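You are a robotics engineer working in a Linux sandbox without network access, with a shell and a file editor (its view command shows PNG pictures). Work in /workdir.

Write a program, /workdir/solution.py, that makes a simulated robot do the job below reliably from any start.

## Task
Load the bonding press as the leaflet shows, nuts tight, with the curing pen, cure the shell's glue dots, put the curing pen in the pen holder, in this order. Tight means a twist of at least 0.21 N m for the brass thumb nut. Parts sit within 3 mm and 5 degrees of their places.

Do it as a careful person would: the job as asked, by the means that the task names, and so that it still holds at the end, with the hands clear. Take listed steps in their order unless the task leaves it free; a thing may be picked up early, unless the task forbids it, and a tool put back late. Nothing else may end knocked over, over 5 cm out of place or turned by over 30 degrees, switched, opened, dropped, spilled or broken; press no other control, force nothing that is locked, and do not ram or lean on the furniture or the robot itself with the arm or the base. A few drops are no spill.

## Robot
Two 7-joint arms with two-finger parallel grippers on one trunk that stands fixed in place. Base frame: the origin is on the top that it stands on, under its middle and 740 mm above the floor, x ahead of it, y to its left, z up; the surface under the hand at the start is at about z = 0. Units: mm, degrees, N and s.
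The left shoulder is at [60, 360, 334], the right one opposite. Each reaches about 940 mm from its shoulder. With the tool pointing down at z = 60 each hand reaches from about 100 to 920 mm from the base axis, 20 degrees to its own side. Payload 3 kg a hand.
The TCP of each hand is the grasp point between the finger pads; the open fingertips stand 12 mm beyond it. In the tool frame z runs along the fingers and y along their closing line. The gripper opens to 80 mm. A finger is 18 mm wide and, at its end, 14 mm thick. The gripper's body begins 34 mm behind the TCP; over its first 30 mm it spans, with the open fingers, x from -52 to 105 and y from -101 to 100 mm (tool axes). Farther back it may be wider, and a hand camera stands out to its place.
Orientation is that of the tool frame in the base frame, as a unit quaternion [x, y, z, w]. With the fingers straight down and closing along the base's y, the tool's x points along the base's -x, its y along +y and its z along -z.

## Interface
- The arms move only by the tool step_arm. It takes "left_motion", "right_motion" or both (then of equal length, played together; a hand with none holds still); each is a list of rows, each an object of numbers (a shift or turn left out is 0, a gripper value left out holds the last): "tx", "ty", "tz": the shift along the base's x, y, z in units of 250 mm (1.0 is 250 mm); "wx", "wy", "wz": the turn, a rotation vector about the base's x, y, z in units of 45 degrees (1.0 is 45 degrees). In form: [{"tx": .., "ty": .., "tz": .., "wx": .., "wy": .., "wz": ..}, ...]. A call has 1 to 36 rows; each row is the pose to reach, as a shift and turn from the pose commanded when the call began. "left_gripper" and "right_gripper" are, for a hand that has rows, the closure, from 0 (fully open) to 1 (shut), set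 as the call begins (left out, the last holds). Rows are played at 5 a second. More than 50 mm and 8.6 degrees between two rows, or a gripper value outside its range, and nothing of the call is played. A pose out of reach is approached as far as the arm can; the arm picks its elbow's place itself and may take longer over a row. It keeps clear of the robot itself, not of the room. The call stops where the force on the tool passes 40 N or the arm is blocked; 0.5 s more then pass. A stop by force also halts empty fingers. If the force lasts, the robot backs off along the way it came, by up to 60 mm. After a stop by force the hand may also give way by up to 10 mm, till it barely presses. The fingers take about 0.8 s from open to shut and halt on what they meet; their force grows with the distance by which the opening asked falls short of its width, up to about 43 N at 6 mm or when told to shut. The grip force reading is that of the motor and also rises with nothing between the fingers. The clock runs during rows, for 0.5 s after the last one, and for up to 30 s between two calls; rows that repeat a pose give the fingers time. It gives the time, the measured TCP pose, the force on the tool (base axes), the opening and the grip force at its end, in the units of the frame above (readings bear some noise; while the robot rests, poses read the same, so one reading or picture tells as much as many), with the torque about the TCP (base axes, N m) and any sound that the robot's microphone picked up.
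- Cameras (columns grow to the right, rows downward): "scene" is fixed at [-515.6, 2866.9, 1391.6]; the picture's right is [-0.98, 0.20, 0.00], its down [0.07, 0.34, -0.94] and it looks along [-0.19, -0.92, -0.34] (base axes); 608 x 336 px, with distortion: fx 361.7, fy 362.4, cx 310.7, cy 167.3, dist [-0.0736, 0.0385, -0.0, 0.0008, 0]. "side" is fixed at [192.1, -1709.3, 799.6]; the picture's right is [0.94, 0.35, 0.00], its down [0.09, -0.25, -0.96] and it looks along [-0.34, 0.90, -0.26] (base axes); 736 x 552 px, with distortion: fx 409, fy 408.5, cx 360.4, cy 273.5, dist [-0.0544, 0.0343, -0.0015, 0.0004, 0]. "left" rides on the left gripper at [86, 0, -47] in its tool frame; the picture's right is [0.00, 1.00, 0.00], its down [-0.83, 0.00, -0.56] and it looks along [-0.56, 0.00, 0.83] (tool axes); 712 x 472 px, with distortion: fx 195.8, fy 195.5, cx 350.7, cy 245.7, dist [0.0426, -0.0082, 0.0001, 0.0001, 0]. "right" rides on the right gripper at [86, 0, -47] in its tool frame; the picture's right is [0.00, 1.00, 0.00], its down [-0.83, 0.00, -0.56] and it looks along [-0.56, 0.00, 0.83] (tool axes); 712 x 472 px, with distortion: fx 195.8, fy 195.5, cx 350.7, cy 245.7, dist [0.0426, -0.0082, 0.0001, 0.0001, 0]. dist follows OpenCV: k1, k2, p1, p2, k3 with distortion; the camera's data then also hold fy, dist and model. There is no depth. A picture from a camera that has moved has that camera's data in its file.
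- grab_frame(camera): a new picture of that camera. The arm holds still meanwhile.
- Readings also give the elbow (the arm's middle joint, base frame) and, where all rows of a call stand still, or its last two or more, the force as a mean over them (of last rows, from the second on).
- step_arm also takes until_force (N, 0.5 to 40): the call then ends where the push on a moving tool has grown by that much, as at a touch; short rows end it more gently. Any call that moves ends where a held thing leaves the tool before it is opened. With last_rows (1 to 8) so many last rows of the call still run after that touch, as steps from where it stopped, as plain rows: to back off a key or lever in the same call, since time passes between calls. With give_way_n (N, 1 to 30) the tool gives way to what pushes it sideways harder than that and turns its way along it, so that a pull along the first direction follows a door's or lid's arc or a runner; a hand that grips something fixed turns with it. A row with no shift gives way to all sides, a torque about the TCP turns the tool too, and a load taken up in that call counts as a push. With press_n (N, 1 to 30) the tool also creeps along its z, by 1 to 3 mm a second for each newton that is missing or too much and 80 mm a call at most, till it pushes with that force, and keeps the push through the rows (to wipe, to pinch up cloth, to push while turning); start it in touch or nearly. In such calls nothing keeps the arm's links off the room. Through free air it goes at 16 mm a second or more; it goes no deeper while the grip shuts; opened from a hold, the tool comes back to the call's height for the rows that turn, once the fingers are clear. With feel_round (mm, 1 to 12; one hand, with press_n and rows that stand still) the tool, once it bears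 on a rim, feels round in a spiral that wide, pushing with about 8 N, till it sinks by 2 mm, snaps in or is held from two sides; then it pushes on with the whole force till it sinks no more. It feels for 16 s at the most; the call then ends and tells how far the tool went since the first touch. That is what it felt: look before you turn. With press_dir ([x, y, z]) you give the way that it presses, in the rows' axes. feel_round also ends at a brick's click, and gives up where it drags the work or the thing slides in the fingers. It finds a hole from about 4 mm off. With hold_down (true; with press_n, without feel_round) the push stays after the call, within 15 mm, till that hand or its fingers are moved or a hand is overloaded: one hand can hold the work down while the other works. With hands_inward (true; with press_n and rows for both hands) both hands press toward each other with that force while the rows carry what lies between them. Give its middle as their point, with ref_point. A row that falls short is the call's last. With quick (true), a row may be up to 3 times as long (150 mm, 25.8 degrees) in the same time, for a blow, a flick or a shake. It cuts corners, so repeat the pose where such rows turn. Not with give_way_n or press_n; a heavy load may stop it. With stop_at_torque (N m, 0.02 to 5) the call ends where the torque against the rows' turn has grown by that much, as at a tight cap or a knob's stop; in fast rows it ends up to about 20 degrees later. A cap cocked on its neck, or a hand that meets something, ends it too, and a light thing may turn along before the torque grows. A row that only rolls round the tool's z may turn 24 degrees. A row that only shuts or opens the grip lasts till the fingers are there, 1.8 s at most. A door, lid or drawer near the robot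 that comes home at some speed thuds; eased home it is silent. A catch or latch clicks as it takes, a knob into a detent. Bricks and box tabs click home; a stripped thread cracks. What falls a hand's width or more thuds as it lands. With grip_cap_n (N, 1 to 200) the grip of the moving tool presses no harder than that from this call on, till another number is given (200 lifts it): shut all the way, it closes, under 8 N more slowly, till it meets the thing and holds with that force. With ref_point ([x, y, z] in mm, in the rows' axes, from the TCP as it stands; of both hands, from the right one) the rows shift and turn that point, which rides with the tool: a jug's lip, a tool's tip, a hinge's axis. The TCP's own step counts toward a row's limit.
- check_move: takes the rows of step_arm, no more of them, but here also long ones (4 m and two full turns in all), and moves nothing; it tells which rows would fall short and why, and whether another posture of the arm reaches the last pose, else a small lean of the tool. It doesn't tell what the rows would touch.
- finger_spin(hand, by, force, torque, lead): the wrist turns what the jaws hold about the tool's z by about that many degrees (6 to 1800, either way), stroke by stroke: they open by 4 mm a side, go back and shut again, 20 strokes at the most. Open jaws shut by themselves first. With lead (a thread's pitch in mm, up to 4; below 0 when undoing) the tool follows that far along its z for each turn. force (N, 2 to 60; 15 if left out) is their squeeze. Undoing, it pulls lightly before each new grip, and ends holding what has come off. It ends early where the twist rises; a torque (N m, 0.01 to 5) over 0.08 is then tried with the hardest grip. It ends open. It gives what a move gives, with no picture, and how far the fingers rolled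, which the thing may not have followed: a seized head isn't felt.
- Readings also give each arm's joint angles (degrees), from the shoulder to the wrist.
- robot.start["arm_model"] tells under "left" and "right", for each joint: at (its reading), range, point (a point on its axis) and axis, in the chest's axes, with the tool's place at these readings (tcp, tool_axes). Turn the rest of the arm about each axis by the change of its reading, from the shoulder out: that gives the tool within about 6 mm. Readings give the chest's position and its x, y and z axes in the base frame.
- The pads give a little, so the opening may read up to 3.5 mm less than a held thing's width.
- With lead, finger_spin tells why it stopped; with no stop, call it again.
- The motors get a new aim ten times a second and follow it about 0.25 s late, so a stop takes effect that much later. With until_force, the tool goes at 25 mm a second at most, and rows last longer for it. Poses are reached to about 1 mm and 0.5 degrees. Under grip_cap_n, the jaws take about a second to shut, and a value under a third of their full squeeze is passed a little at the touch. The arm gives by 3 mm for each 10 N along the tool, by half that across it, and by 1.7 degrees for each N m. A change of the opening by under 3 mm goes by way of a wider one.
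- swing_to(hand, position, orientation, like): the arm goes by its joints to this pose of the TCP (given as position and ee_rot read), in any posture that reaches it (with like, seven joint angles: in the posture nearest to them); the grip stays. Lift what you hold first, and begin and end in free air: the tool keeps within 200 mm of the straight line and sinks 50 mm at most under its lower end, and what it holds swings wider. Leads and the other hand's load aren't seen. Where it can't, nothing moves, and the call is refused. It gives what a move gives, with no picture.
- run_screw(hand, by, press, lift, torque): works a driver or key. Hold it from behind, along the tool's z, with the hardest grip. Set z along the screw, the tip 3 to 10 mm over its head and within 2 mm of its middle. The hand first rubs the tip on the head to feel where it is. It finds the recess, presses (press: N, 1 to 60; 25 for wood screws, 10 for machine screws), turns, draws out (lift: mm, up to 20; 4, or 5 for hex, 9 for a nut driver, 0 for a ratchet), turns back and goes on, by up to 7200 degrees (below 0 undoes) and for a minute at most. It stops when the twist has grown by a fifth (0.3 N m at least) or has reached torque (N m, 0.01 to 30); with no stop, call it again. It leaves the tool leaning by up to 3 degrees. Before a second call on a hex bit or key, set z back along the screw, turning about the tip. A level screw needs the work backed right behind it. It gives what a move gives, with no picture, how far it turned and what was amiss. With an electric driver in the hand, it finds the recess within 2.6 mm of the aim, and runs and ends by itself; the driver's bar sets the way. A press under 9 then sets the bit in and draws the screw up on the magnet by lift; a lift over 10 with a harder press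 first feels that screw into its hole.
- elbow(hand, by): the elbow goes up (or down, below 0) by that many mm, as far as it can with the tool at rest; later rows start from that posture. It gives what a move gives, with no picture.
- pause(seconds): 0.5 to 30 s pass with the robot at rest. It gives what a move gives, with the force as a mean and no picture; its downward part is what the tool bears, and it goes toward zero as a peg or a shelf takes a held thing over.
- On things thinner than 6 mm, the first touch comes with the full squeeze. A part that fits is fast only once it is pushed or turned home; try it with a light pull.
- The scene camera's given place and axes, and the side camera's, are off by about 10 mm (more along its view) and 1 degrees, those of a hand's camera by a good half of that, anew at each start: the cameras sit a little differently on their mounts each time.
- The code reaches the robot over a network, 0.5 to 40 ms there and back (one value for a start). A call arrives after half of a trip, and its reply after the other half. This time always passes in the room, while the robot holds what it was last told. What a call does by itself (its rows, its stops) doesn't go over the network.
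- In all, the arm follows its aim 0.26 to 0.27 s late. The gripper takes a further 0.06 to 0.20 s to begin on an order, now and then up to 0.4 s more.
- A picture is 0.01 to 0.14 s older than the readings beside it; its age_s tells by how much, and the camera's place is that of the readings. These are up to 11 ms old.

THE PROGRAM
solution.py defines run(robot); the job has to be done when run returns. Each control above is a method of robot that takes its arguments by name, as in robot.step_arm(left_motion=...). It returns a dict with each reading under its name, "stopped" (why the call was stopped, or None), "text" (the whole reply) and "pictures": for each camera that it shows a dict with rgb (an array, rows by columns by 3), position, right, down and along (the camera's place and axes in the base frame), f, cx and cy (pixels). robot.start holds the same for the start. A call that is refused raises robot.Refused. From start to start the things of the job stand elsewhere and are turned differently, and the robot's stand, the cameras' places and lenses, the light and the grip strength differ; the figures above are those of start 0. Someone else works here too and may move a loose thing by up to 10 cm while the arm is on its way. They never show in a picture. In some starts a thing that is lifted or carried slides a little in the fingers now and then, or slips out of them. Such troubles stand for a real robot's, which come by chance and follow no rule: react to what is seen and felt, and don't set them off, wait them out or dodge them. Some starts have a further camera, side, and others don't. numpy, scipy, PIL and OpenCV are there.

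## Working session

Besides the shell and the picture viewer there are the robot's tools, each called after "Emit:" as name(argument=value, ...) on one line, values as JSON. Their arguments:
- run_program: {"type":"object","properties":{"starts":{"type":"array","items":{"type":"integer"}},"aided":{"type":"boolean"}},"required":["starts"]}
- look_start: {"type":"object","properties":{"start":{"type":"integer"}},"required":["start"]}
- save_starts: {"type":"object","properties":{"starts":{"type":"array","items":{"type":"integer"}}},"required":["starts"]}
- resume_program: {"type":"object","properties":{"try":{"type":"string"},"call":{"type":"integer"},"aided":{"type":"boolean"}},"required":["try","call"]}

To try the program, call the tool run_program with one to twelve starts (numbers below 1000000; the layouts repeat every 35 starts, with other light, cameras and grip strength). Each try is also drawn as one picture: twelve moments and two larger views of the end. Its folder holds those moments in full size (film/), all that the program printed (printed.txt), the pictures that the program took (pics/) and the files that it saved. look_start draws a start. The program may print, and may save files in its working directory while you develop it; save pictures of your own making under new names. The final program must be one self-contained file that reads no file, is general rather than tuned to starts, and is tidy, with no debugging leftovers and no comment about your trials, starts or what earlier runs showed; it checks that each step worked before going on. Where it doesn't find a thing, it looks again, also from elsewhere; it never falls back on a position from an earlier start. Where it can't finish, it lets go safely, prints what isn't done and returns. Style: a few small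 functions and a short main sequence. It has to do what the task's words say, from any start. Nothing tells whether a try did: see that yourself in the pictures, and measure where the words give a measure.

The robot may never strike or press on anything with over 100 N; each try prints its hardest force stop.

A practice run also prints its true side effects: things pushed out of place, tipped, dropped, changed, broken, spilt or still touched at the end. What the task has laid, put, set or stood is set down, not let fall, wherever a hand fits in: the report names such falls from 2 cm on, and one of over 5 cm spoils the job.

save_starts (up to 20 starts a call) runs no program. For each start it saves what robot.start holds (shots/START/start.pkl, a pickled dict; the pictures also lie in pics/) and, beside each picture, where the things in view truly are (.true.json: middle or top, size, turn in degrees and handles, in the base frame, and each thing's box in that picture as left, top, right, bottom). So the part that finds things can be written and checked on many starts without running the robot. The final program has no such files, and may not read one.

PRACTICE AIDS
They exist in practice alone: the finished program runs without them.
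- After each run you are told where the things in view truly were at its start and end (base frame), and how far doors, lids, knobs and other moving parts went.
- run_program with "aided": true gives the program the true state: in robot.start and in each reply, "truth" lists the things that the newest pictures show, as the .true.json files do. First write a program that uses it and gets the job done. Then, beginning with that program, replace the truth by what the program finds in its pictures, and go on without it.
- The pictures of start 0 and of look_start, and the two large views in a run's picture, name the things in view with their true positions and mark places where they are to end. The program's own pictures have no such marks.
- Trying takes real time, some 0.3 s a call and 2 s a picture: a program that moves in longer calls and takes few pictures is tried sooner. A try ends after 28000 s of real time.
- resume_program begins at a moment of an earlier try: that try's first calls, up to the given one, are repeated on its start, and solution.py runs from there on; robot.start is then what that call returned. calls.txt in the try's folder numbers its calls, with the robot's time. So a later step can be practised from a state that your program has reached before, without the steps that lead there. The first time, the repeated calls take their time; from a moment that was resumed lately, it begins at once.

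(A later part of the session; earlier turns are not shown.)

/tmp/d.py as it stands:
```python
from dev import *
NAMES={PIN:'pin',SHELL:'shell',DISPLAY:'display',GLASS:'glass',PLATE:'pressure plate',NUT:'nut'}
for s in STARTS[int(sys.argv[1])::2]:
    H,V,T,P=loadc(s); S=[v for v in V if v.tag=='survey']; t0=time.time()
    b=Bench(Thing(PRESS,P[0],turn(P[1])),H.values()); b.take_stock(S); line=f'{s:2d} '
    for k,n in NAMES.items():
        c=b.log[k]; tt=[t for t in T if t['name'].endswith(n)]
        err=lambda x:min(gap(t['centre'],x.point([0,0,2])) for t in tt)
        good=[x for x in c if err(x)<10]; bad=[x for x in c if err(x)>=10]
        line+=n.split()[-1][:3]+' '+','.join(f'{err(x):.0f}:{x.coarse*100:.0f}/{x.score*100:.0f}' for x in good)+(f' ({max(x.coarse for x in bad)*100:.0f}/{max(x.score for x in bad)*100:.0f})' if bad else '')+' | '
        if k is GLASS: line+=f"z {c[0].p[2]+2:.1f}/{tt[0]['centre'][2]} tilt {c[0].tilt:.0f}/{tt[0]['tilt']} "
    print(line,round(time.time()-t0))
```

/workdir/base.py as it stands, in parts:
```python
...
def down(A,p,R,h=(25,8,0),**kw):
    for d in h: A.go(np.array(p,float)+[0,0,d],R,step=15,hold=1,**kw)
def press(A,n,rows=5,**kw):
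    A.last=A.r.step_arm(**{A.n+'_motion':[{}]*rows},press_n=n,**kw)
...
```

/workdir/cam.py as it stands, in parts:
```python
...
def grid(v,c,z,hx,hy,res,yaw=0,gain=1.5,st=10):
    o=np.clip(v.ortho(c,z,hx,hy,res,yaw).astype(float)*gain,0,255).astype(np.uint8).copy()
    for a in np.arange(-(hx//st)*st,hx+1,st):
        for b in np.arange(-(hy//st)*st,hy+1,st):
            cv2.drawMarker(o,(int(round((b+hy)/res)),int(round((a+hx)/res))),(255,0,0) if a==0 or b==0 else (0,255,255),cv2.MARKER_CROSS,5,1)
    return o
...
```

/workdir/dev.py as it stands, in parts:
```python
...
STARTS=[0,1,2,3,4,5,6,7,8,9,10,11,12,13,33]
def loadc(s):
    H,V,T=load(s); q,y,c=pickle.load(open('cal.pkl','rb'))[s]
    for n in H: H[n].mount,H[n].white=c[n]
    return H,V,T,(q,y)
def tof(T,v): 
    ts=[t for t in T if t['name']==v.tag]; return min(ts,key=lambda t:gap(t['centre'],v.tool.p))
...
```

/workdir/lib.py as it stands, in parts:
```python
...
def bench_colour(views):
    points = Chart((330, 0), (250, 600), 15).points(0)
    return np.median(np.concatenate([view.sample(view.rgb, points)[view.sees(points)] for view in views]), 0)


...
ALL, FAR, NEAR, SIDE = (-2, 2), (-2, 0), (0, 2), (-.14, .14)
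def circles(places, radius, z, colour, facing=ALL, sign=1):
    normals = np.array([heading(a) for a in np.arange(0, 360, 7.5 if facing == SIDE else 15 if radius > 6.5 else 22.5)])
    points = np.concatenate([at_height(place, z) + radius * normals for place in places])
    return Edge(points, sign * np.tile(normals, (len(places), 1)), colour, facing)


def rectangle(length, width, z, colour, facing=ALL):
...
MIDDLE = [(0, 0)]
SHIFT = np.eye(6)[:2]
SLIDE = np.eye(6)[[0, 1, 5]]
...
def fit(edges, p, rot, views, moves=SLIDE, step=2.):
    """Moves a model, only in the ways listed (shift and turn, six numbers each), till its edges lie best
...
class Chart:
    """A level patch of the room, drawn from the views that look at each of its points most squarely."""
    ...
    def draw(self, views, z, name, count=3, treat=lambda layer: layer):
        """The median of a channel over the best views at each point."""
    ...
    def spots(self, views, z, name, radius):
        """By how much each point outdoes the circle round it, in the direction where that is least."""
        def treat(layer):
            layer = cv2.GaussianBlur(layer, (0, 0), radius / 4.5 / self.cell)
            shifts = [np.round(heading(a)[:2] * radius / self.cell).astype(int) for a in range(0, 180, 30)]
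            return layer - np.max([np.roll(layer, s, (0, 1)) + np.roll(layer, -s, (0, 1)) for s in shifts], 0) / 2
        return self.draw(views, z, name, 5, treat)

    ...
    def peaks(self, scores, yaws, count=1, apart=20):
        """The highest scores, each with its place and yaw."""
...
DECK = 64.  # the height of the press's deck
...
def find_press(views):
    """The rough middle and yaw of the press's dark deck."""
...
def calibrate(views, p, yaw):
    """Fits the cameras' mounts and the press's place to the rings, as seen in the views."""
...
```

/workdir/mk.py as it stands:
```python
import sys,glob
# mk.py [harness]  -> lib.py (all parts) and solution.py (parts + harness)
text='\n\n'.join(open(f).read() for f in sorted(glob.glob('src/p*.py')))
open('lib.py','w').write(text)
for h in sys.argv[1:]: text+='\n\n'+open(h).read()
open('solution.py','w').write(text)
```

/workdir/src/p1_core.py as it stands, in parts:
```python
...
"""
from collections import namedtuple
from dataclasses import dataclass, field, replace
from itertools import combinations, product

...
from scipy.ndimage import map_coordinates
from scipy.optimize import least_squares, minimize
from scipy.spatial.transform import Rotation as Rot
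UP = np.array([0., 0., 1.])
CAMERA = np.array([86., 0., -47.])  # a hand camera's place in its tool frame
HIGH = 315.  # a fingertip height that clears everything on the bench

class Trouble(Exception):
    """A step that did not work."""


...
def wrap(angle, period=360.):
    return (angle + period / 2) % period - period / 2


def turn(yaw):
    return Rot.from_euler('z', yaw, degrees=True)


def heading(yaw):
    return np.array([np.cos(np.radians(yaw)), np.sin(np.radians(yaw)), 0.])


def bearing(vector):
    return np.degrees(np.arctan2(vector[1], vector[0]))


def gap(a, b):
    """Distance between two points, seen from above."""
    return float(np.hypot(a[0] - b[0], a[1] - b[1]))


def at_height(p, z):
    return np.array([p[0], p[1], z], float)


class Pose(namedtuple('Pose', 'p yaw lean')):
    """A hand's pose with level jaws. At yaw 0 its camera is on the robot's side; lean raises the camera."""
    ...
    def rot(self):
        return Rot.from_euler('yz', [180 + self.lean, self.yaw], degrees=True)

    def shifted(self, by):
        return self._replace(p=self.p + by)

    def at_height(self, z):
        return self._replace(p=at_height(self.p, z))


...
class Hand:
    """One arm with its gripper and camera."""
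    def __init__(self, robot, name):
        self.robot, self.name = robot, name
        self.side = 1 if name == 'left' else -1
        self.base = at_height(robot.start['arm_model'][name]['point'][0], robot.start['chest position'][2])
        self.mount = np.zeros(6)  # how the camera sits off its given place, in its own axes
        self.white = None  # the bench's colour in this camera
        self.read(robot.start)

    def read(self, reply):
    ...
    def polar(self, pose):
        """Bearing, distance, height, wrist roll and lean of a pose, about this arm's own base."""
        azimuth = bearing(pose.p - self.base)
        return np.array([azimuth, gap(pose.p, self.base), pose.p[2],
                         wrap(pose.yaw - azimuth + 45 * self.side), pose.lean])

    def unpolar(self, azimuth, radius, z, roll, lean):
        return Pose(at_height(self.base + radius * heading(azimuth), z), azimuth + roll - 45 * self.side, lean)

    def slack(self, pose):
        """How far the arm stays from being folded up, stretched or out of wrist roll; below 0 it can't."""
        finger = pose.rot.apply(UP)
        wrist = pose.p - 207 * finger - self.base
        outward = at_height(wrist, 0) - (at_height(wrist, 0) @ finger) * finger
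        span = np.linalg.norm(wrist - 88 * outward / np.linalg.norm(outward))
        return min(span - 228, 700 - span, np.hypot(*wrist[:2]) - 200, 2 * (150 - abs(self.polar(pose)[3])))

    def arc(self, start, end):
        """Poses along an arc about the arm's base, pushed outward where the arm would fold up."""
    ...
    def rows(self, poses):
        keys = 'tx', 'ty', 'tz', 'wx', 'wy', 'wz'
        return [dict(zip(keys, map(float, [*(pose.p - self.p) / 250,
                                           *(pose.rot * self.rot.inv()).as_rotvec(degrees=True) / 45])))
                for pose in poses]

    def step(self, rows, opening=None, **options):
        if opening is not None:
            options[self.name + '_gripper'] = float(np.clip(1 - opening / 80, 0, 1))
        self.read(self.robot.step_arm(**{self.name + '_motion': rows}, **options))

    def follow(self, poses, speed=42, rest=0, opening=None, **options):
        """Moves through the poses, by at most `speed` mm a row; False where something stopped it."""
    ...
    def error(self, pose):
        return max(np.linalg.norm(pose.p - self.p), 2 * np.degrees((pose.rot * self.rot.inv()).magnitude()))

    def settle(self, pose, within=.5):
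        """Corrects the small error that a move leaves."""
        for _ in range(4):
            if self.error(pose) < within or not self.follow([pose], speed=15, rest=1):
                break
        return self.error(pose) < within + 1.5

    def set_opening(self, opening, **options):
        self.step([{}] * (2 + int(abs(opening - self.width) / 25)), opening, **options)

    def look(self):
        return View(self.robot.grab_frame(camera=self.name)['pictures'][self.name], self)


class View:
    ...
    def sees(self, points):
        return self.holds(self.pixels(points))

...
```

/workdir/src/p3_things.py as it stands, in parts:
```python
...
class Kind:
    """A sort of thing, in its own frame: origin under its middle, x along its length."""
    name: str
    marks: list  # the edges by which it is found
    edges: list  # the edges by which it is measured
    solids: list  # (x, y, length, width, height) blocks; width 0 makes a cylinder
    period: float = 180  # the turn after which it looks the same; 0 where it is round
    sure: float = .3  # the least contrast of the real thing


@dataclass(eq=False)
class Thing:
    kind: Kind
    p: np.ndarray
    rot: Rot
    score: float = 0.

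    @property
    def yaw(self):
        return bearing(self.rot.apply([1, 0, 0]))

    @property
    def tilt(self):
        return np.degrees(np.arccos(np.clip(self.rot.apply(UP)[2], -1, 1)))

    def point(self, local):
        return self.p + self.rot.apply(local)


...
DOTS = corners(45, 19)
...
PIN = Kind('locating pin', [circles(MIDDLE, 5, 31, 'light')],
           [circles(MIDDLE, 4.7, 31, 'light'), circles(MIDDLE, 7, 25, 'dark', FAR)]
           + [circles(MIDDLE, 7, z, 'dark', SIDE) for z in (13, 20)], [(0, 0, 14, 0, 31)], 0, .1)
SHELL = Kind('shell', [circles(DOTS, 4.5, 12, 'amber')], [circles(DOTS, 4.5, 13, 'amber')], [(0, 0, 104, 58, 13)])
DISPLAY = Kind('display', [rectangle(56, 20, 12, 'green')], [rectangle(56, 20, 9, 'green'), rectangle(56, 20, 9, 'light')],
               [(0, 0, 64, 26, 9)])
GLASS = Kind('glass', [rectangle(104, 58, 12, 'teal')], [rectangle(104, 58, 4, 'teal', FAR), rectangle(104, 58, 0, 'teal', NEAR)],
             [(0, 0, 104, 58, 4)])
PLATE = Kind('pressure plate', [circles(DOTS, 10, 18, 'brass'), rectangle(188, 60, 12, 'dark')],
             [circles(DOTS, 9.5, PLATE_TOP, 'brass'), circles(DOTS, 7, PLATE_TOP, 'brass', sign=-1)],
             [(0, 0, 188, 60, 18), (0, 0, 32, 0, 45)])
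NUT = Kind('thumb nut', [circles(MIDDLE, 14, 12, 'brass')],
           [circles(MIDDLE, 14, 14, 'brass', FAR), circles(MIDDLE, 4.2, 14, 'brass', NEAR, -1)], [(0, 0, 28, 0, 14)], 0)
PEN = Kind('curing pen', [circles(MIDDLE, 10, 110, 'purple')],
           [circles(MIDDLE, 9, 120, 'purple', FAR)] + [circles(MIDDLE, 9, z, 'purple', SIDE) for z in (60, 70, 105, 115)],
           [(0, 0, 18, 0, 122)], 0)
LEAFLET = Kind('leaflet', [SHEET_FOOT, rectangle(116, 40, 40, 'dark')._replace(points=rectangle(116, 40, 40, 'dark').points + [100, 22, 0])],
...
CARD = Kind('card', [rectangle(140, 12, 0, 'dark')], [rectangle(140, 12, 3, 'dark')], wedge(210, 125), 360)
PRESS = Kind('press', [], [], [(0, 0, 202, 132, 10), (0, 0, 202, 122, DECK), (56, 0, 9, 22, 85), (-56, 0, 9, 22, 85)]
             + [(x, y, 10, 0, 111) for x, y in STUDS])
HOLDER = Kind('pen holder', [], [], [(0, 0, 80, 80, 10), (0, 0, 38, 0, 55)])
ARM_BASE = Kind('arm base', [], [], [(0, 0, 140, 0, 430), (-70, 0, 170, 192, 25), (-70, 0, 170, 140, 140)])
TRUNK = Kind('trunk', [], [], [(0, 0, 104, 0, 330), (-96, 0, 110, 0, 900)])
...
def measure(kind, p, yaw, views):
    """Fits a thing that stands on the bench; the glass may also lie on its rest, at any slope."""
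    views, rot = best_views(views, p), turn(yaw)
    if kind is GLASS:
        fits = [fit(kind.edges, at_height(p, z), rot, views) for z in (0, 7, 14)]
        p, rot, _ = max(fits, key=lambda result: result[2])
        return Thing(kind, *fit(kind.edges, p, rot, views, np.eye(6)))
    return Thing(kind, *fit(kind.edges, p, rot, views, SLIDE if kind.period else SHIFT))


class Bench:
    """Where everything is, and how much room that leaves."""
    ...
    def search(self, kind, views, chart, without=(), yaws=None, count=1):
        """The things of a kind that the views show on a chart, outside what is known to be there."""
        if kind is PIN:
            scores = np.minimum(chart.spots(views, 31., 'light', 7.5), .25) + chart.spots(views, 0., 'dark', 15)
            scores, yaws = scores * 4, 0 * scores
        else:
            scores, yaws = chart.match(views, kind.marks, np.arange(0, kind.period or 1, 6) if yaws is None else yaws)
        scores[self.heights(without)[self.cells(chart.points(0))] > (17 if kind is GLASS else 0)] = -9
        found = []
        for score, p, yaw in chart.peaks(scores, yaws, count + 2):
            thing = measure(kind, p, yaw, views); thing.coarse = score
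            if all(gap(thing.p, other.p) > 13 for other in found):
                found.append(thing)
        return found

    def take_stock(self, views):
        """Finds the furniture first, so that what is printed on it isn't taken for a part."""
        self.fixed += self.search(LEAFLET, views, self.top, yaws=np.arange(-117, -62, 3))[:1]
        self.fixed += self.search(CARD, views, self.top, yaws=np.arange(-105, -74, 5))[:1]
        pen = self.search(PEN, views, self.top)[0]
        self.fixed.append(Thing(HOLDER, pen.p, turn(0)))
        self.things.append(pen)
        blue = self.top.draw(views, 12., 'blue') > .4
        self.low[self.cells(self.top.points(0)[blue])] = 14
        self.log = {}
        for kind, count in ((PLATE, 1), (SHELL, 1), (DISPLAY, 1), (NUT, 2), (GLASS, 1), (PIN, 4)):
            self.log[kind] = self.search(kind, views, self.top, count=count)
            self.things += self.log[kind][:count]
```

```bash
cd /workdir; python - <<'E'
s=open('src/p3_things.py').read()
s=s.replace("""            scores = np.minimum(chart.spots(views, 31., 'light', 7.5), .25) + chart.spots(views, 0., 'dark', 15)
            scores, yaws = scores * 4, 0 * scores
""","""            foot = cv2.dilate(chart.spots(views, 0., 'dark', 15), np.ones((3, 3)))
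            scores = 2 * np.sqrt(chart.spots(views, 31., 'light', 7.5).clip(0, .4) * foot.clip(0, .3))
            yaws = 0 * scores
""")
s=s.replace("""        found = []
        for score, p, yaw in chart.peaks(scores, yaws, count + 2):
            thing = measure(kind, p, yaw, views); thing.coarse = score
            if all(gap(thing.p, other.p) > 13 for other in found):
                found.append(thing)
        return found
""","""        things = [replace(measure(kind, p, yaw, views), mark=score) for score, p, yaw in chart.peaks(scores, yaws, count + 2)]
        found = []
        for thing in sorted(things, key=lambda thing: -thing.mark * max(thing.score, 0)):
            if all(gap(thing.p, other.p) > 13 for other in found):
                found.append(thing)
        return found
""")
s=s.replace("    score: float = 0.\n","    score: float = 0.\n    mark: float = 0.\n")
s=s.replace("(0, 0, 202, 132, 10), (0, 0, 202, 122, DECK)","(0, 0, 200, 120, DECK)")
s=s.replace("(-70, 0, 170, 192, 25)","(-60, 0, 186, 196, 25)")
s=s.replace("""        blue = self.top.draw(views, 12., 'blue') > .4
""","""        blue = cv2.morphologyEx(np.uint8(self.top.draw(views, 6., 'blue') > .4), cv2.MORPH_CLOSE, np.ones((11, 11))) > 0
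""")
s=s.replace("SHELL = Kind('shell', [circles(DOTS, 4.5, 12, 'amber')]","SHELL = Kind('shell', [circles(DOTS, 4.5, 12, 'amber'), rectangle(104, 58, 12, 'dark')]")
open('src/p3_things.py','w').write(s)
E
sed -i 's/\.coarse/.mark/g' /tmp/d.py; python mk.py;  export OMP_NUM_THREADS=1; python - 0 < /tmp/d.py > /tmp/o0 & python - 1 < /tmp/d.py | cut -d'|' -f1,2; wait; cut -d'|' -f1,2 /tmp/o0
python - <<'E'
from dev import *
K={'locating pin':PIN,'grey cover shell':SHELL,'green display':DISPLAY,'cover glass':GLASS,'black pressure plate':PLATE,'brass thumb nut':NUT,'curing pen':PEN}
R={k:[] for k in K}; rng=np.random.default_rng(0)
for s in STARTS:
    H,V,T,P=loadc(s)
    for v in V:
        if v.tag not in K: continue
        t=tof(T,v); k=K[v.tag]; c=at_height(t['centre'],t['foot_top_z'][0])
        if k is PIN: t=min([t for t in T if 'pin' in t['name']],key=lambda t:gap(t['centre'],v.tool.p-20*heading(v.tool.yaw)*(t['centre'][0]<450))); c=at_height(t['centre'],0)
        if k is GLASS and t['tilt']>2: continue
        p,r,sc=fit(k.edges,c+[*rng.normal(0,1.2,2),0],turn(t['yaw']+rng.normal(0,1.5)),[v],SLIDE if k.period else SHIFT)
        e=turn(-v.tool.yaw).apply(p-c)
        _,_,s0=fit(k.edges,c+[*rng.choice([-1,1],2)*25,0],turn(t['yaw']),[v],SLIDE if k.period else SHIFT)
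        R[v.tag].append([e[0],e[1],wrap(Thing(k,p,r).yaw-t['yaw'],180) if k.period else 0,sc,s0])
for n,r in R.items(): r=np.array(r); print(n,len(r),'mean',r.mean(0),'sd',r.std(0)[:3],'max',abs(r).max(0),'min score',np.sort(r[:,3])[:3])
E
```

```text
 1 pin 1:69/29,1:67/24,0:69/21,1:50/22 (11/18) | she 1:29/86 (12/21) 
 3 pin 1:69/21,1:69/19,0:66/18,1:26/16 (20/8) | she 0:24/82 (13/41) 
 5 pin 0:69/30,1:69/28,0:69/26,1:37/20 (15/8) | she 1:23/79 (13/20) 
 7 pin 1:69/28,1:69/24,1:69/18,1:30/9 (15/10) | she 0:17/73 (15/19) 
 9 pin 0:69/27,1:69/27,1:69/27,1:49/16 (17/8) | she 0:18/62 (13/17) 
11 pin 1:69/22,0:69/22,0:59/23,1:37/14 (17/14) | she 1:22/74 (12/19) 
33 pin 1:69/33,0:67/30,1:69/28,0:69/25 (14/10) | she 0:26/66 (13/16) 
 0 pin 0:69/23,1:69/19,1:69/18,1:42/12 (17/15) | she 1:17/65 (15/16) 
 2 pin 1:69/27,1:69/25,0:69/22,1:26/10 (12/15) | she 0:15/60 (15/17) 
 4 pin 1:69/27,1:69/26,1:69/25,1:69/22 (12/21) | she 1:21/80 (15/25) 
 6 pin 0:69/23,1:69/23,0:69/22,2:53/9 (11/8) | she 1:18/74 (13/19) 
 8 pin 1:69/32,1:69/29,1:69/23,2:51/18 (30/15) | she 1:17/66 (12/29) 
10 pin 0:69/27,0:69/27,0:69/19,1:66/16 (15/9) | she 0:15/79 (13/19) 
13 pin 1:66/25,1:55/16,1:42/9,1:27/11 (12/5) | she 1:17/54 (11/15) 
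locating pin 55 mean [-0.21 -0.13  0.    0.23  0.02] sd [1.11 0.37 0.  ] max [7.4  1.15 0.   0.38 0.13] min score [0.07 0.09 0.1 ]
grey cover shell 14 mean [-0.12 -0.13 -0.03  0.71  0.05] sd [0.33 0.39 0.27] max [0.67 0.85 0.55 0.79 0.38] min score [0.59 0.65 0.65]
green display 13 mean [-0.16 -0.    0.15  0.55  0.08] sd [0.38 0.42 0.35] max [0.83 0.84 0.68 0.64 0.12] min score [0.47 0.47 0.5 ]
cover glass 18 mean [-0.25 -0.15  0.03  0.42  0.04] sd [0.25 0.2  0.34] max [0.82 0.48 0.66 0.54 0.29] min score [0.29 0.29 0.29]
black pressure plate 13 mean [ 0.12 -0.07  0.05  0.54  0.02] sd [0.5  0.32 0.34] max [0.93 0.54 0.44 0.66 0.05] min score [0.   0.51 0.54]
brass thumb nut 28 mean [-0.65  0.03  0.    0.67  0.  ] sd [0.32 0.36 0.  ] max [1.16 0.77 0.   0.78 0.  ] min score [0.57 0.58 0.6 ]
curing pen 14 mean [-1.21 -0.09  0.    0.71  0.01] sd [0.23 0.26 0.  ] max [1.55 0.55 0.   0.78 0.02] min score [0.67 0.68 0.68]
```

```bash
cd /workdir; python - <<'E'
s=open('src/p3_things.py').read()
s=s.replace("[circles(DOTS, 4.5, 12, 'amber'), rectangle(104, 58, 12, 'dark')]","[circles(DOTS, 4.5, 12, 'amber')]")
open('src/p3_things.py','w').write(s)
E
cat > h_t.py <<'E'
import re
def run(robot):
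    L,R=[Hand(robot,n) for n in ('left','right')]
    def park(h): h.follow(h.arc(h.pose,h.unpolar(60*h.side,420,380,45*h.side,0)))
    def home(h): h.follow(h.arc(h.pose,h.unpolar(-20*h.side,420,330,45*h.side,0)))
    def check(h,pose):
        back=pose.shifted(-90*pose.rot.apply(UP)); top=back.at_height(250)
        while h.slack(top)<0 and gap(top.p,h.base)<400: top=top.shifted(10*heading(bearing(top.p-h.base)))
        path=h.arc(h.pose,top)[2::3]+[top,back,pose]
        return robot.check_move(**{h.name+'_motion':h.rows(path)})
    park(R); home(L)
    r=check(L,Pose(at_height(L.base+120*heading(0),20),0,40)); print({k:v for k,v in r.items()})
    r=check(L,Pose(at_height(L.base+320*heading(0),20),0,10)); print({k:v for k,v in r.items()})
    good=r['text']
    def scan(h,az,yaw,lean):
        why=''
        for rad in (240,200,180,165,150,135,120,105):
            r=check(h,Pose(at_height(L.base+rad*heading(az),20),yaw,lean))
            if 'short' in r['text'] and 'short by' in r['text']:
                m=re.search(r'(meet[^;]*|joint[^;]*|stretch[^;]*)',r['text']); return f'{lean}:{why}({m.group(1)[-9:] if m else r["text"][:60]})'
            why=rad
        return f'{lean}:{why}'
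    for az in (0,-60,-110):
        print('own',az,[scan(L,az,az,lean) for lean in (20,30,40,50,60,70)])
    park(L); home(R)
    for az in (0,-60,-110):
        print('other cam out',az,[scan(R,az,az+180,lean) for lean in (0,-10,-20)])
        print('other cam in',az,[scan(R,az,az,lean) for lean in (20,40,55,70)])
        print('other side',az,[scan(R,az,az+90,lean) for lean in (0,)])
E
python mk.py h_t.py
```

```text
(no output)
```

Emit:
run_program(starts=[13], aided=true)

```text
start 13: the program ran to its end; ended at 16 s after 143 calls; force stops 0; side effects: none; picture: runs/018_start13/film.png
truly, at the start (base frame, mm): grey cover shell middle [446.0, 8.0, 7.0], turned 96.0 degrees; green display middle [543.0, 305.0, 5.0], turned -76.0 degrees; cover glass middle [352.0, 220.0, 2.0], turned -78.0 degrees; black pressure plate middle [242.0, -290.0, 23.0], turned -10.0 degrees; brass thumb nut middle [444.0, -184.0, 7.0], turned -148.0 degrees; curing pen middle [390.0, -420.0, 67.0], turned -90.0 degrees; pen holder top [390.0, -420.0, 6.0], turned -90.0 degrees; leaflet middle [637.0, -23.0, 133.0], turned -88.0 degrees
truly, at the end (base frame, mm): locating pin middle [173.0, 184.0, 16.0], turned -74.0 degrees; locating pin middle [135.0, 207.0, 16.0], turned 59.0 degrees; locating pin middle [255.0, 358.0, 16.0], turned -167.0 degrees; grey cover shell middle [446.0, 8.0, 7.0], turned 96.0 degrees; green display middle [543.0, 305.0, 5.0], turned -76.0 degrees; cover glass middle [352.0, 220.0, 2.0], turned -78.0 degrees; black pressure plate middle [242.0, -290.0, 23.0], turned -10.0 degrees; brass thumb nut middle [444.0, -184.0, 7.0], turned -148.0 degrees; curing pen middle [390.0, -420.0, 67.0], turned -90.0 degrees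; pen holder top [390.0, -420.0, 6.0], turned -90.0 degrees; leaflet middle [637.0, -23.0, 133.0], turned -88.0 degrees
 'centre': [390.0, -420.0, 67.0], 'size': [18.0, 18.0, 122.0], 'yaw': -90.0, 'tilt': 0, 'foot_top_z': [6.0, 128.0]}, {'name': 'pen holder', 'top': [390.0, -420.0, 6.0], 'size': [22.0, 22.0], 'yaw': -90.0}, {'name': 'leaflet', 'centre': [637.0, -23.0, 133.0], 'size': [420.0, 193.0, 265.0], 'yaw': -88.0, 'tilt': 0, 'foot_top_z': [0.0, 265.0]}], 'pictures': {}}
{'stopped': None, 'text': 'every row is in reach', 'every row is in reach': '', 'truth': [{'name': 'grey cover shell', 'centre': [446.0, 8.0, 7.0], 'size': [104.0, 58.0, 13.0], 'yaw': 96.0, 'tilt': 0, 'foot_top_z': [0.0, 13.0]}, {'name': 'green display', 'centre': [543.0, 305.0, 5.0], 'size': [64.0, 26.0, 9.0], 'yaw': -76.0, 'tilt': 0, 'foot_top_z': [0.0, 9.0]}, {'name': 'cover glass', 'centre': [352.0, 220.0, 2.0], 'size': [104.0, 58.0, 4.0], 'yaw': -78.0, 'tilt': 0, 'foot_top_z': [0.0, 4.0]}, {'name': 'black pressure plate', 'centre': [242.0, -290.0, 23.0], 'size': [188.0, 60.0, 45.0], 'yaw': -10.0, 'tilt': 0, 'foot_top_z': [0.0, 45.0]}, {'name': 'brass thumb nut', 'centre': [444.0, -184.0, 7.0], 'size': [28.0, 28.0, 14.0], 'yaw': -148.0, 'tilt': 0, 'foot_top_z': [0.0, 14.0]}, {'name': 'curing pen', 'centre': [390.0, -420.0, 67.0], 'size': [18.0, 18.0, 122.0], 'yaw': -90.0, 'tilt': 0, 'foot_top_z': [6.0, 128.0]}, {'name': 'pen holder', 'top': [390.0, -420.0, 6.0], 'size': [22.0, 22.0], 'yaw': -90.0}, {'name': 'leaflet', 'centre': [637.0, -23.0, 133.0], 'size': [420.0, 193.0, 265.0], 'yaw': -88.0, 'tilt': 0, 'foot_top_z': [0.0, 265.0]}], 'pictures': {}}
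own 0 ["20:180(ot's body)", "30:165(ot's body)", "40:150(ot's body)", "50:135(ot's body)", '60:105', '70:105']
own -60 ["20:200(ot's body)", "30:165(ot's body)", "40:150(ot's body)", "50:135(ot's body)", "60:120(ot's body)", '70:105']
own -110 ["20:(ot's body)", "30:(ot's body)", "40:(ot's body)", "50:(ot's body)", "60:(ot's body)", "70:(ot's body)"]
other cam out 0 ['0:240(other arm)', '-10:180(other arm)', "-20:150(ot's body)"]
other cam in 0 ["20:200(ot's body)", '40:(stretched)', '55:(stretched)', '70:(stretched)']
other side 0 ['0:240(other arm)']
other cam out -60 ['0:240(other arm)', '-10:180(other arm)', '-20:150(other arm)']
other cam in -60 ["20:240(ot's body)", '40:240(shoulder))', '55:200(shoulder))', '70:105']
other side -60 ['0:(other arm)']
other cam out -110 ["0:(ot's body)", "-10:(ot's body)", "-20:(ot's body)"]
other cam in -110 ["20:(ot's body)", "40:(ot's body)", "55:(ot's body)", "70:(ot's body)"]
other side -110 ['0:(other arm)']
```

```bash
cd /workdir; cat > src/p4_plan.py <<'E'
# ---------------------------------------------------------------- finding room for the hand

def block_points(low, high, spacing=6.):
    """Points all over the surface of a block."""
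    points = np.array(list(product(*(np.linspace(a, b, int((b - a) / spacing) + 2) for a, b in zip(low, high)))))
    return points[(np.isclose(points, low) | np.isclose(points, high)).any(1)]


@lru_cache
def hand_points(opening):
    """The hand's surface in the tool frame, and how much of a margin each point keeps from what is below it."""
    half = opening / 2
    fingers = [((-9.5, half, -8), (9.5, half + 13.5, 12)), ((-13, half + 6, -24), (13, half + 20, -8)),
               ((-13, half + 12, -35), (13, half + 27, -24))]
    blocks = [block_points(*block, 4.) * [1, side, 1] for block in fingers for side in (1, -1)]
    blocks += [block_points(*block) for block in (((-22, -101, -60), (22, 101, -35)), ((-31, -102, -115), (31, 102, -60)),
                                                  ((-53, -19, -90), (-28, 19, -44)), ((70, -19, -80), (110, 19, -36)),
                                                  ((30, -8, -95), (70, 8, -60)))]
    points = np.concatenate(blocks + [block_points((-50, -50, -300), (50, 92, -110), 14.)])
    return points, np.clip(-points[:, 2] / 35, 0, 1)


def thing_points(kind):
    return np.concatenate([block_points((x - length / 2, y - (width or length) / 2, 0), (x + length / 2, y + (width or length) / 2, height))
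                           for x, y, length, width, height in kind.solids])


class Room:
    """Tells by how many mm a hand, and what it carries, clears everything; -1 where it doesn't."""
    MARGINS = 0, 2, 4, 8, 12

    def __init__(self, bench, without=()):
        self.cells, heights = bench.cells, bench.heights(without)
        self.maps = [cv2.dilate(heights, cv2.getStructuringElement(cv2.MORPH_ELLIPSE, (m + 1, m + 1))) for m in self.MARGINS]

    def __call__(self, pose, opening, load=None):
        points, weights = hand_points(round(opening))
        if load is not None:
            points, weights = np.concatenate([points, load]), np.concatenate([weights, np.ones(len(load))])
        points = pose.p + points @ pose.rot.as_matrix().T
        cells, room = self.cells(points), -1
        for margin, heights in zip(self.MARGINS, self.maps):
            if (points[:, 2] - weights * margin <= heights[cells]).any():
                break
            room = margin
        return room

    def along(self, start, end, opening, load=None):
        count = int(gap(start.p, end.p) / 12) + 2
        return min(self(end._replace(p=p), opening, load) for p in np.linspace(start.p, end.p, count))


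def route(hand, start, end, room, opening, load=None):
    """The lowest clear way from one pose to another: up, round the arm's base, and down."""
    def lifted(pose, z):
        azimuth, radius, _, roll, lean = hand.polar(pose)
        while radius < 400 and (radius < 200 + z / 5 or hand.slack(hand.unpolar(azimuth, radius, z, roll, lean)) < 0 < hand.slack(pose)):
            radius += 10
        return hand.unpolar(azimuth, radius, z, roll, lean) if z > pose.p[2] else pose

    for z in np.arange(max(start.p[2], end.p[2]), 460, 15):
        first, last = lifted(start, z), lifted(end, z)
        path = [first] + hand.arc(first, last)
        if (all(room(pose.shifted(-8 * UP), opening, load) >= 8 for pose in path)
                and all(gap(a.p, b.p) < 1 or room.along(a, b, opening, load) >= 0 for a, b in ((start, first), (last, end)))):
            return path + [end]
    return None


# ---------------------------------------------------------------- choosing a grip

# A way to hold a thing: the TCP's height over its foot, the width between the pads, the opening to come
# and to leave with, the turns of the hand against the thing (None for any), and the leans in order of merit.
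Hold = namedtuple('Hold', 'height width wide narrow turns leans')
ANY_LEAN = 10, 0, 20, -10, 30, 40, 50, 55
HOLDS = {
    PIN: [Hold(24, 14, 30, 24, None, ANY_LEAN), Hold(24, 14, 21, 21, None, ANY_LEAN)],
    SHELL: [Hold(16, 58, 76, 65, (0, 180), (10, 0, 20, 30, -10)), Hold(16, 58, 66, 65, (0, 180), (10, 0, 20, 30, 40, -10))],
    DISPLAY: [Hold(16, 26, 44, 34, (0, 180), (0,)), Hold(16, 26, 33, 34, (0, 180), (0,))],
    GLASS: [Hold(12.8, 58, 76, 65, (0, 180), (0,)), Hold(12.8, 58, 66, 65, (0, 180), (0,))],
    PLATE: [Hold(38, 32, 52, 44, None, (0, 10, 20, 30))],
    NUT: [Hold(16, 28, 46, 38, None, (0,)), Hold(16, 28, 36, 38, None, (0,))],
    PEN: [Hold(111, 18, 40, 30, None, (0, 10, 20, 30, 40))],
}
# Ways that only do for setting a thing down in a better place.
SPARE_HOLDS = {
    DISPLAY: [Hold(16, 26, 36, 34, (0, 180), (10, 20, 30, 40, -10, -20)), Hold(16, 64, 76, 74, (90, -90), (0, 10, 20, 30, 40, -10, -20))],
    PLATE: [Hold(38, 32, 44, 44, None, (40, 50, 60, -10))],
    NUT: [Hold(16, 28, 38, 38, None, (10, 20, 30, 40, 45, -10, -20))],
}
Grip = namedtuple('Grip', 'hand hold take put goal')


def strain(hand, pose, room):
    """A price for working close to things, or near the ends of the arm's range."""
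    return {0: 60, 2: 25, 4: 8, 8: 2}.get(room, 0) + abs(hand.polar(pose)[3]) / 25 + max(0, 25 - hand.slack(pose)) / 2.5


def has_reach(hand, pose):
    return min(hand.slack(pose.shifted(UP * rise)) for rise in (0, 40, 80)) > 0


def grips(hands, thing, goals, holds, room):
    """The ways to take a thing and set it down as one of the goals, the best first."""
    options = []
    for hand, (rank, hold) in product(hands, enumerate(holds)):
        for (order, lean), swing in product(enumerate(hold.leans), hold.turns or range(0, 360, 15)):
            take = Pose(thing.point([0, 0, hold.height]), thing.yaw + swing, lean)
            if not has_reach(hand, take) or (margin := room(take, hold.wide)) < 0:
                continue
            price = strain(hand, take, margin) + 4 * order + 6 * rank + 5 * hand.parked
            for number, goal in enumerate(goals):
                for yaw in np.arange(0, 360, thing.kind.period or 30) + goal.yaw + swing * bool(thing.kind.period):
                    options.append((price + number, Grip(hand, hold, take, Pose(goal.point([0, 0, hold.height]), wrap(yaw), lean), goal)))
    prices, priced = {}, []
    for price, grip in options:
        key = grip.hand, grip.hold, grip.goal, round(grip.put.yaw), grip.put.lean
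        if key not in prices:
            margin = room(grip.put, grip.hold.narrow) if has_reach(grip.hand, grip.put) else -1
            prices[key] = strain(grip.hand, grip.put, margin) if margin >= 0 else None
        if prices[key] is not None:
            priced.append((price + prices[key], grip))
    return [grip for _, grip in sorted(priced, key=lambda option: option[0])]


def free_spots(bench, thing, count=4):
    """Clear places on the bench where a thing can be set down and taken up again with ease."""
    clear = cv2.distanceTransform(np.uint8(bench.heights([thing]) == 0), cv2.DIST_L2, 3) * bench.grid.cell
    chart = Chart((400, bench.press.p[1] / 2), (120, 380), 10)
    points = chart.points(0)
    need = max(solid[2] for solid in thing.kind.solids) / 2 + 10
    clear = clear[bench.cells(points)]
    scores = np.where(clear > min(need, 60), np.minimum(clear, need + 55) - abs(points[..., 1]) / 15, -99)
    spots = [Thing(thing.kind, p, turn(yaw)) for score, p, _ in chart.peaks(scores + 90, scores, count, 70) if score > 0
             for yaw in ((0, 90, 45, 135) if thing.kind.period else (0,))]
    blocked = Room(bench, [thing]).maps[3] > 0
    return [spot for spot in spots if not blocked[bench.cells(spot.point(thing_points(thing.kind)))].any()]
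E
cat > src/p5_work.py <<'E'
# ---------------------------------------------------------------- handling things

class Worker:
    """Both hands, and what they know of the bench."""

    def __init__(self, robot):
        self.robot = robot
        self.hands = [Hand(robot, 'left'), Hand(robot, 'right')]
        self.bench = None

    # Getting about

    def allows(self, hand, poses):
        """Asks the robot whether the arm can follow the poses without meeting itself."""
        self.clear_way(hand)
        poses = poses if len(poses) <= 36 else [poses[int(k)] for k in np.linspace(0, len(poses) - 1, 36)]
        try:
            return 'every row is in reach' in self.robot.check_move(**{hand.name + '_motion': hand.rows(poses)})['text']
        except self.robot.Refused:
            return False

    def clear_way(self, hand):
        for other in self.hands:
            if other is not hand and not other.parked:
                self.park(other)

    def park(self, hand):
        rest = hand.unpolar(60 * hand.side, 420, 380, 45 * hand.side, 0)
        hand.follow(self.way(hand, rest) or [hand.pose.at_height(380)] + hand.arc(hand.pose.at_height(380), rest))
        hand.parked = True

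    def way(self, hand, pose, opening=None):
        if self.bench is None:
            return hand.arc(hand.pose, pose)
        return route(hand, hand.pose, pose, Room(self.bench), max(opening or 0, hand.width), hand.load)

    def fly(self, hand, pose, opening=None):
        self.clear_way(hand)
        path = self.way(hand, pose, opening)
        hand.parked = False
        if not path or not hand.follow(path, rest=1, opening=opening) or hand.error(pose) > 15:
            raise Trouble(f'the {hand.name} hand could not get to {pose.p.round()}')

    # Looking

    def view_of(self, hand, p, height, swing=0, slant=.2):
        """A picture of a place from that far above it, the hand swung round by about so much; None if out of reach."""
        room = Room(self.bench)
        for extra, (lean, slope) in product((0, 25, -25, 55, -55), ((10, slant), (25, min(slant, .3)), (0, .6), (0, 1.), (45, 0))):
            pose = Pose(p, bearing(p - hand.base) + swing + extra, lean)
            pose = pose.shifted(height * (UP - slope * heading(pose.yaw)) - pose.rot.apply(CAMERA))
            if hand.slack(pose) > 0 and room(pose, 80) >= 8:
                path = route(hand, hand.pose, pose, room, 80)
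                if path and self.allows(hand, path):
                    self.fly(hand, pose, 80)
                    return hand.look()
        return None

    def views_of(self, p, height, swings, slant=.2):
        """Pictures of a place from several sides, by the hand that is at work if it can."""
        views = []
        for hand in sorted(self.hands, key=lambda hand: gap(p, hand.base) + 300 * hand.parked):
            views += [view for swing in swings[len(views):] if (view := self.view_of(hand, p, height, swing, slant))]
        return views

    def survey(self, stations):
        """Pictures of the whole bench from above."""
        views = []
        for hand in self.hands:
            for azimuth, radius, lean in stations:
                self.fly(hand, hand.unpolar(azimuth * hand.side, radius, HIGH, 45 * hand.side, lean), 80)
                views.append(hand.look())
            if hand.white is None:
                hand.white = bench_colour([view for view in views if view.hand is hand])
        return views

    def get_bearings(self):
        """Finds the press, calibrates both cameras on it, and finds everything else."""
        for hand in self.hands:
            hand.follow([hand.pose.at_height(max(hand.p[2], HIGH))])
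        views = self.survey(STATIONS)
        p, yaw = find_press(views)
        self.bench = Bench(Thing(PRESS, p, turn(yaw)), self.hands)
        self.bench.low += 130  # nothing else is known yet, so keep above the height of the pen
        close = []
        for hand in self.hands[::-1]:
            close += [view for height, swing in ((300, 0), (230, -70), (160, 0), (230, 70))
                      if (view := self.view_of(hand, p + UP * DECK, height, swing))]
        p, yaw = calibrate(close + [view for view in views if view.sees(p + UP * DECK) and gap(view.eye, p) < 300], p, yaw)
        self.bench = Bench(Thing(PRESS, p, turn(yaw)), self.hands)
        self.bench.take_stock(views)

    def find_near(self, kind, p, reach=130):
        """Looks for a thing round where it was."""
        views = self.views_of(at_height(p, 0), 250, (0, 60, -60))
        found = self.bench.search(kind, views, Chart(p, (reach, reach), 2)) if views else []
        self.bench.things += found[:1]

    def loose(self, kind):
        """The things of a kind that lie on the bench; looks over the bench again if none is known."""
        for stations in (OTHER_STATIONS, STATIONS, None):
            if things := [thing for thing in self.bench.things if thing.kind is kind and not thing.placed]:
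                return things
            if stations:
                self.bench.things += self.bench.search(kind, self.survey(stations), self.bench.top)[:1]
        raise GiveUp(f'no {kind.name} is to be found')

    def recheck(self, thing, views):
        """Measures a thing afresh. If it is gone from its place, looks for it and reports the trouble."""
        seen = measure(thing.kind, thing.p, thing.yaw, views)
        if seen.score < thing.kind.sure or gap(seen.p, thing.p) > 4:
            views = views + self.views_of(thing.p, 170, (50, -50), .4)
            seen = measure(thing.kind, seen.p, seen.yaw, views)
            self.bench.things.remove(thing)
            if seen.score > thing.kind.sure * .8:
                self.bench.things.append(replace(seen, checked=True))
            else:
                self.find_near(thing.kind, thing.p)
            raise Trouble(f'the {thing.kind.name} is not where it was')
        thing.p, thing.rot = seen.p, seen.rot

    # Taking and setting down

    def hover(self, room, pose, opening):
        """A pose short of a grip, from which the camera sees the thing."""
        near = pose.shifted(30 * UP)
        back = near.shifted(-70 * pose.rot.apply(UP))
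        return back if room.along(back, near, opening) >= min(4, room(pose, opening)) else near.shifted(70 * UP)

    def choose(self, thing, goals, holds):
        """The best grip that the robot says it can make, or None."""
        room, refusals = Room(self.bench, [thing]), Counter()
        for grip in grips(self.hands, thing, goals, holds, room):
            hand, hold, take, put, _ = grip
            taking, putting = (hand, round(take.yaw), take.lean), (hand, round(put.yaw), put.lean, grip.goal)
            if refusals[taking] or refusals[putting] > 1 or refusals[hand] > 60:
                continue
            hover, near, over = self.hover(room, take, hold.wide), take.shifted(30 * UP), put.shifted(thing.kind.drop * UP)
            there = route(hand, hand.pose, hover, room, hold.wide)
            load = take.rot.inv().apply(thing.point(thing_points(thing.kind)) - take.p)
            onward = route(hand, near, over, room, hold.width, load)
            if not there or not self.allows(hand, there + [near, take]):
                refusals.update([taking, hand])
            elif not onward or not self.allows(hand, there + [near, take, near] + onward + [put]):
                refusals.update([putting, hand])
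            else:
                return grip
        return None

    def take(self, thing, grip):
        """Looks once more, grips the thing and lifts it. Gives its pose in the tool frame."""
        hand, hold = grip.hand, grip.hold
        self.fly(hand, self.hover(Room(self.bench, [thing]), grip.take, hold.wide), hold.wide)
        yaw = thing.yaw
        if not thing.checked:
            self.recheck(thing, [hand.look()])
        thing.checked = False
        pose = Pose(thing.point([0, 0, hold.height]), grip.take.yaw + wrap(thing.yaw - yaw, 180) * bool(hold.turns), grip.take.lean)
        hand.follow([pose.shifted(30 * UP), pose.shifted(22 * UP)], speed=25)
        hand.settle(pose.shifted(22 * UP))
        if not hand.follow([pose.shifted(1.5 * UP)], speed=5, until_force=6) or not hand.settle(pose):
            hand.follow([hand.pose.shifted(50 * UP)], speed=20)
            raise Trouble(f'the fingers met something beside the {thing.kind.name}')
        hand.set_opening(0)
        if not -3.5 < hand.width - hold.width < 1.5:
            self.let_go(hand, hold.wide)
            raise Trouble(f'the fingers did not close on the {thing.kind.name}')
        if hold.turns:  # the jaws have turned it into line with them
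            thing.rot = turn(hand.pose.yaw + wrap(thing.yaw - hand.pose.yaw + 45, 90) // 90 * 0 + round(wrap(thing.yaw - hand.pose.yaw) / 90) * 90)
        p = hand.rot.inv().apply(thing.p - hand.p) * [1, 0, 1]
        held = Thing(thing.kind, p, hand.rot.inv() * thing.rot)
        self.bench.things.remove(thing)
        hand.load = held.point(thing_points(thing.kind))
        out = -12 * pose.rot.apply(UP) if thing.kind is PIN else 12 * UP
        hand.follow([pose.shifted(out), pose.shifted(out + 18 * UP)], speed=8)
        return held

    def let_go(self, hand, opening):
        hand.set_opening(opening)
        hand.load = None
        hand.follow([hand.pose.shifted(12 * UP)], speed=6)
        hand.follow([hand.pose.shifted(45 * UP)], speed=25)

    def check_hold(self, hand, held, hold):
        """How the thing sits in the fingers now. Raises if it has left them."""
        if hand.width < hold.width - 4.5:
            hand.load = None
            self.find_near(held.kind, hand.p)
            raise Trouble(f'the {held.kind.name} slipped out of the fingers')
        view = hand.look()
        return held

    def carry(self, grip, held):
        """Takes a held thing to its goal and sets it down there."""
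        hand, hold, goal, kind = grip.hand, grip.hold, grip.goal, held.kind
        self.fly(hand, grip.put.shifted(kind.drop * UP))
        held = self.check_hold(hand, held, hold)
        pose = pose_for(held, goal, grip.put)
        seated = self.lower(hand, pose, kind, goal.placed)
        return seated

    def lower(self, hand, pose, kind, fitting):
        """Lowers a held thing till it bears; where it lands on a rim, feels for the way in."""
        start = pose.shifted((kind.entry if fitting else 5) * UP)
        hand.follow([start], speed=12)
        hand.settle(start, .35)
        hand.follow([pose.shifted(-2 * UP)], speed=2.5, until_force=4)
        if fitting and hand.p[2] > pose.p[2] + 1.5:
            hand.step([{}] * 5, press_n=10, feel_round=4, press_dir=[0, 0, -1])
        return hand.p[2] - pose.p[2]


def pose_for(held, goal, planned):
    """The hand's pose, near a planned one, at which a held thing stands upright as the goal."""
    up = held.rot.apply(UP)
    pose = planned._replace(lean=np.degrees(np.arctan2(up[0], -up[2])))
    if held.kind.period:
        pose = pose._replace(yaw=pose.yaw + wrap(goal.yaw - bearing((pose.rot * held.rot).apply([1, 0, 0])), 180))
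    return pose._replace(p=goal.p - pose.rot.apply(held.p))
E
python - <<'E'
s=open('src/p1_core.py').read()
s=s.replace("from collections import namedtuple\nfrom dataclasses import dataclass, field, replace\nfrom itertools import combinations, product","from collections import Counter, namedtuple\nfrom dataclasses import dataclass, replace\nfrom functools import lru_cache\nfrom itertools import product")
s=s.replace("least_squares, minimize","least_squares")
s=s.replace('''    """A step that did not work."""
''','''    """A step that did not work, and may be tried again."""


class GiveUp(Exception):
    """The job can't be finished."""
''')
s=s.replace("        self.read(robot.start)\n","        self.load = None  # the surface of what it carries, in the tool frame\n        self.parked = False\n        self.read(robot.start)\n")
s=s.replace("\n\nclass Trouble","""
# Where the hands take pictures of the bench: bearing and distance from the arm's base, and lean.
STATIONS = (45, 330, 20), (18, 480, 15), (0, 330, 20), (-14, 480, 15), (-45, 520, 15), (-40, 330, 20), (-80, 300, 20)
OTHER_STATIONS = (60, 300, 25), (30, 400, 10), (5, 500, 5), (-20, 270, 30), (-30, 470, 5), (-60, 400, 15), (-70, 260, 30)


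class Trouble""")
open('src/p1_core.py','w').write(s)
s=open('src/p3_things.py').read()
s=s.replace("    sure: float = .3  # the least contrast of the real thing\n","""    sure: float = .3  # the least contrast of the real thing
    entry: float = 5  # how far above its seat it is still free
    drop: float = 30  # from how far above its seat it is lowered
""")
s=s.replace("    mark: float = 0.\n","    mark: float = 0.\n    placed: bool = False\n    checked: bool = False\n")
s=s.replace("[(0, 0, 14, 0, 31)], 0, .1)","[(0, 0, 14, 0, 31)], 0, .14, 13, 40)")
s=s.replace("[(0, 0, 104, 58, 13)])","[(0, 0, 104, 58, 13)], 180, .47, 24, 45)")
s=s.replace("[(0, 0, 64, 26, 9)])","[(0, 0, 64, 26, 9)], 180, .3, 6, 35)")
s=s.replace("[(0, 0, 104, 58, 4)])","[(0, 0, 104, 58, 4)], 180, .25, 11, 35)")
s=s.replace("(0, 0, 32, 0, 45)])","(0, 0, 32, 0, 45)], 180, .33, 33, 50)")
s=s.replace("[(0, 0, 28, 0, 14)], 0)","[(0, 0, 28, 0, 14)], 0, .4, 8, 35)")
s=s.replace("[(0, 0, 18, 0, 122)], 0)","[(0, 0, 18, 0, 122)], 0, .3, 55, 70)")
s=s.replace("""        return found

    def take_stock""","""        self.log = found
        return [thing for thing in found if thing.mark > .22 and thing.score > kind.sure * (.55 if kind is PIN else 1)][:count]

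    def take_stock""")
a=s.index("        self.log = {}")
s=s[:a]+"""        for kind, count in ((PLATE, 1), (SHELL, 1), (DISPLAY, 1), (NUT, 2), (GLASS, 1), (PIN, 4)):
            self.things += self.search(kind, views, self.top, count=count)
"""
s=s.replace("    return Thing(kind, *fit(kind.edges, p, rot, views, SLIDE","    p = at_height(p, 6 if kind is PEN else 0)\n    return Thing(kind, *fit(kind.edges, p, rot, views, SLIDE")
s=s.replace("circles(MIDDLE, 9, 120, 'purple', FAR)","circles(MIDDLE, 8.5, 119.5, 'purple', FAR)")
open('src/p3_things.py','w').write(s)
s=open('src/p5_work.py').read()
s=s.replace("turn(hand.pose.yaw + wrap(thing.yaw - hand.pose.yaw + 45, 90) // 90 * 0 + round(wrap(thing.yaw - hand.pose.yaw) / 90) * 90)","turn(thing.yaw - wrap(thing.yaw - hand.pose.yaw, 90))")
open('src/p5_work.py','w').write(s)
E
```

```text
(no output)
```

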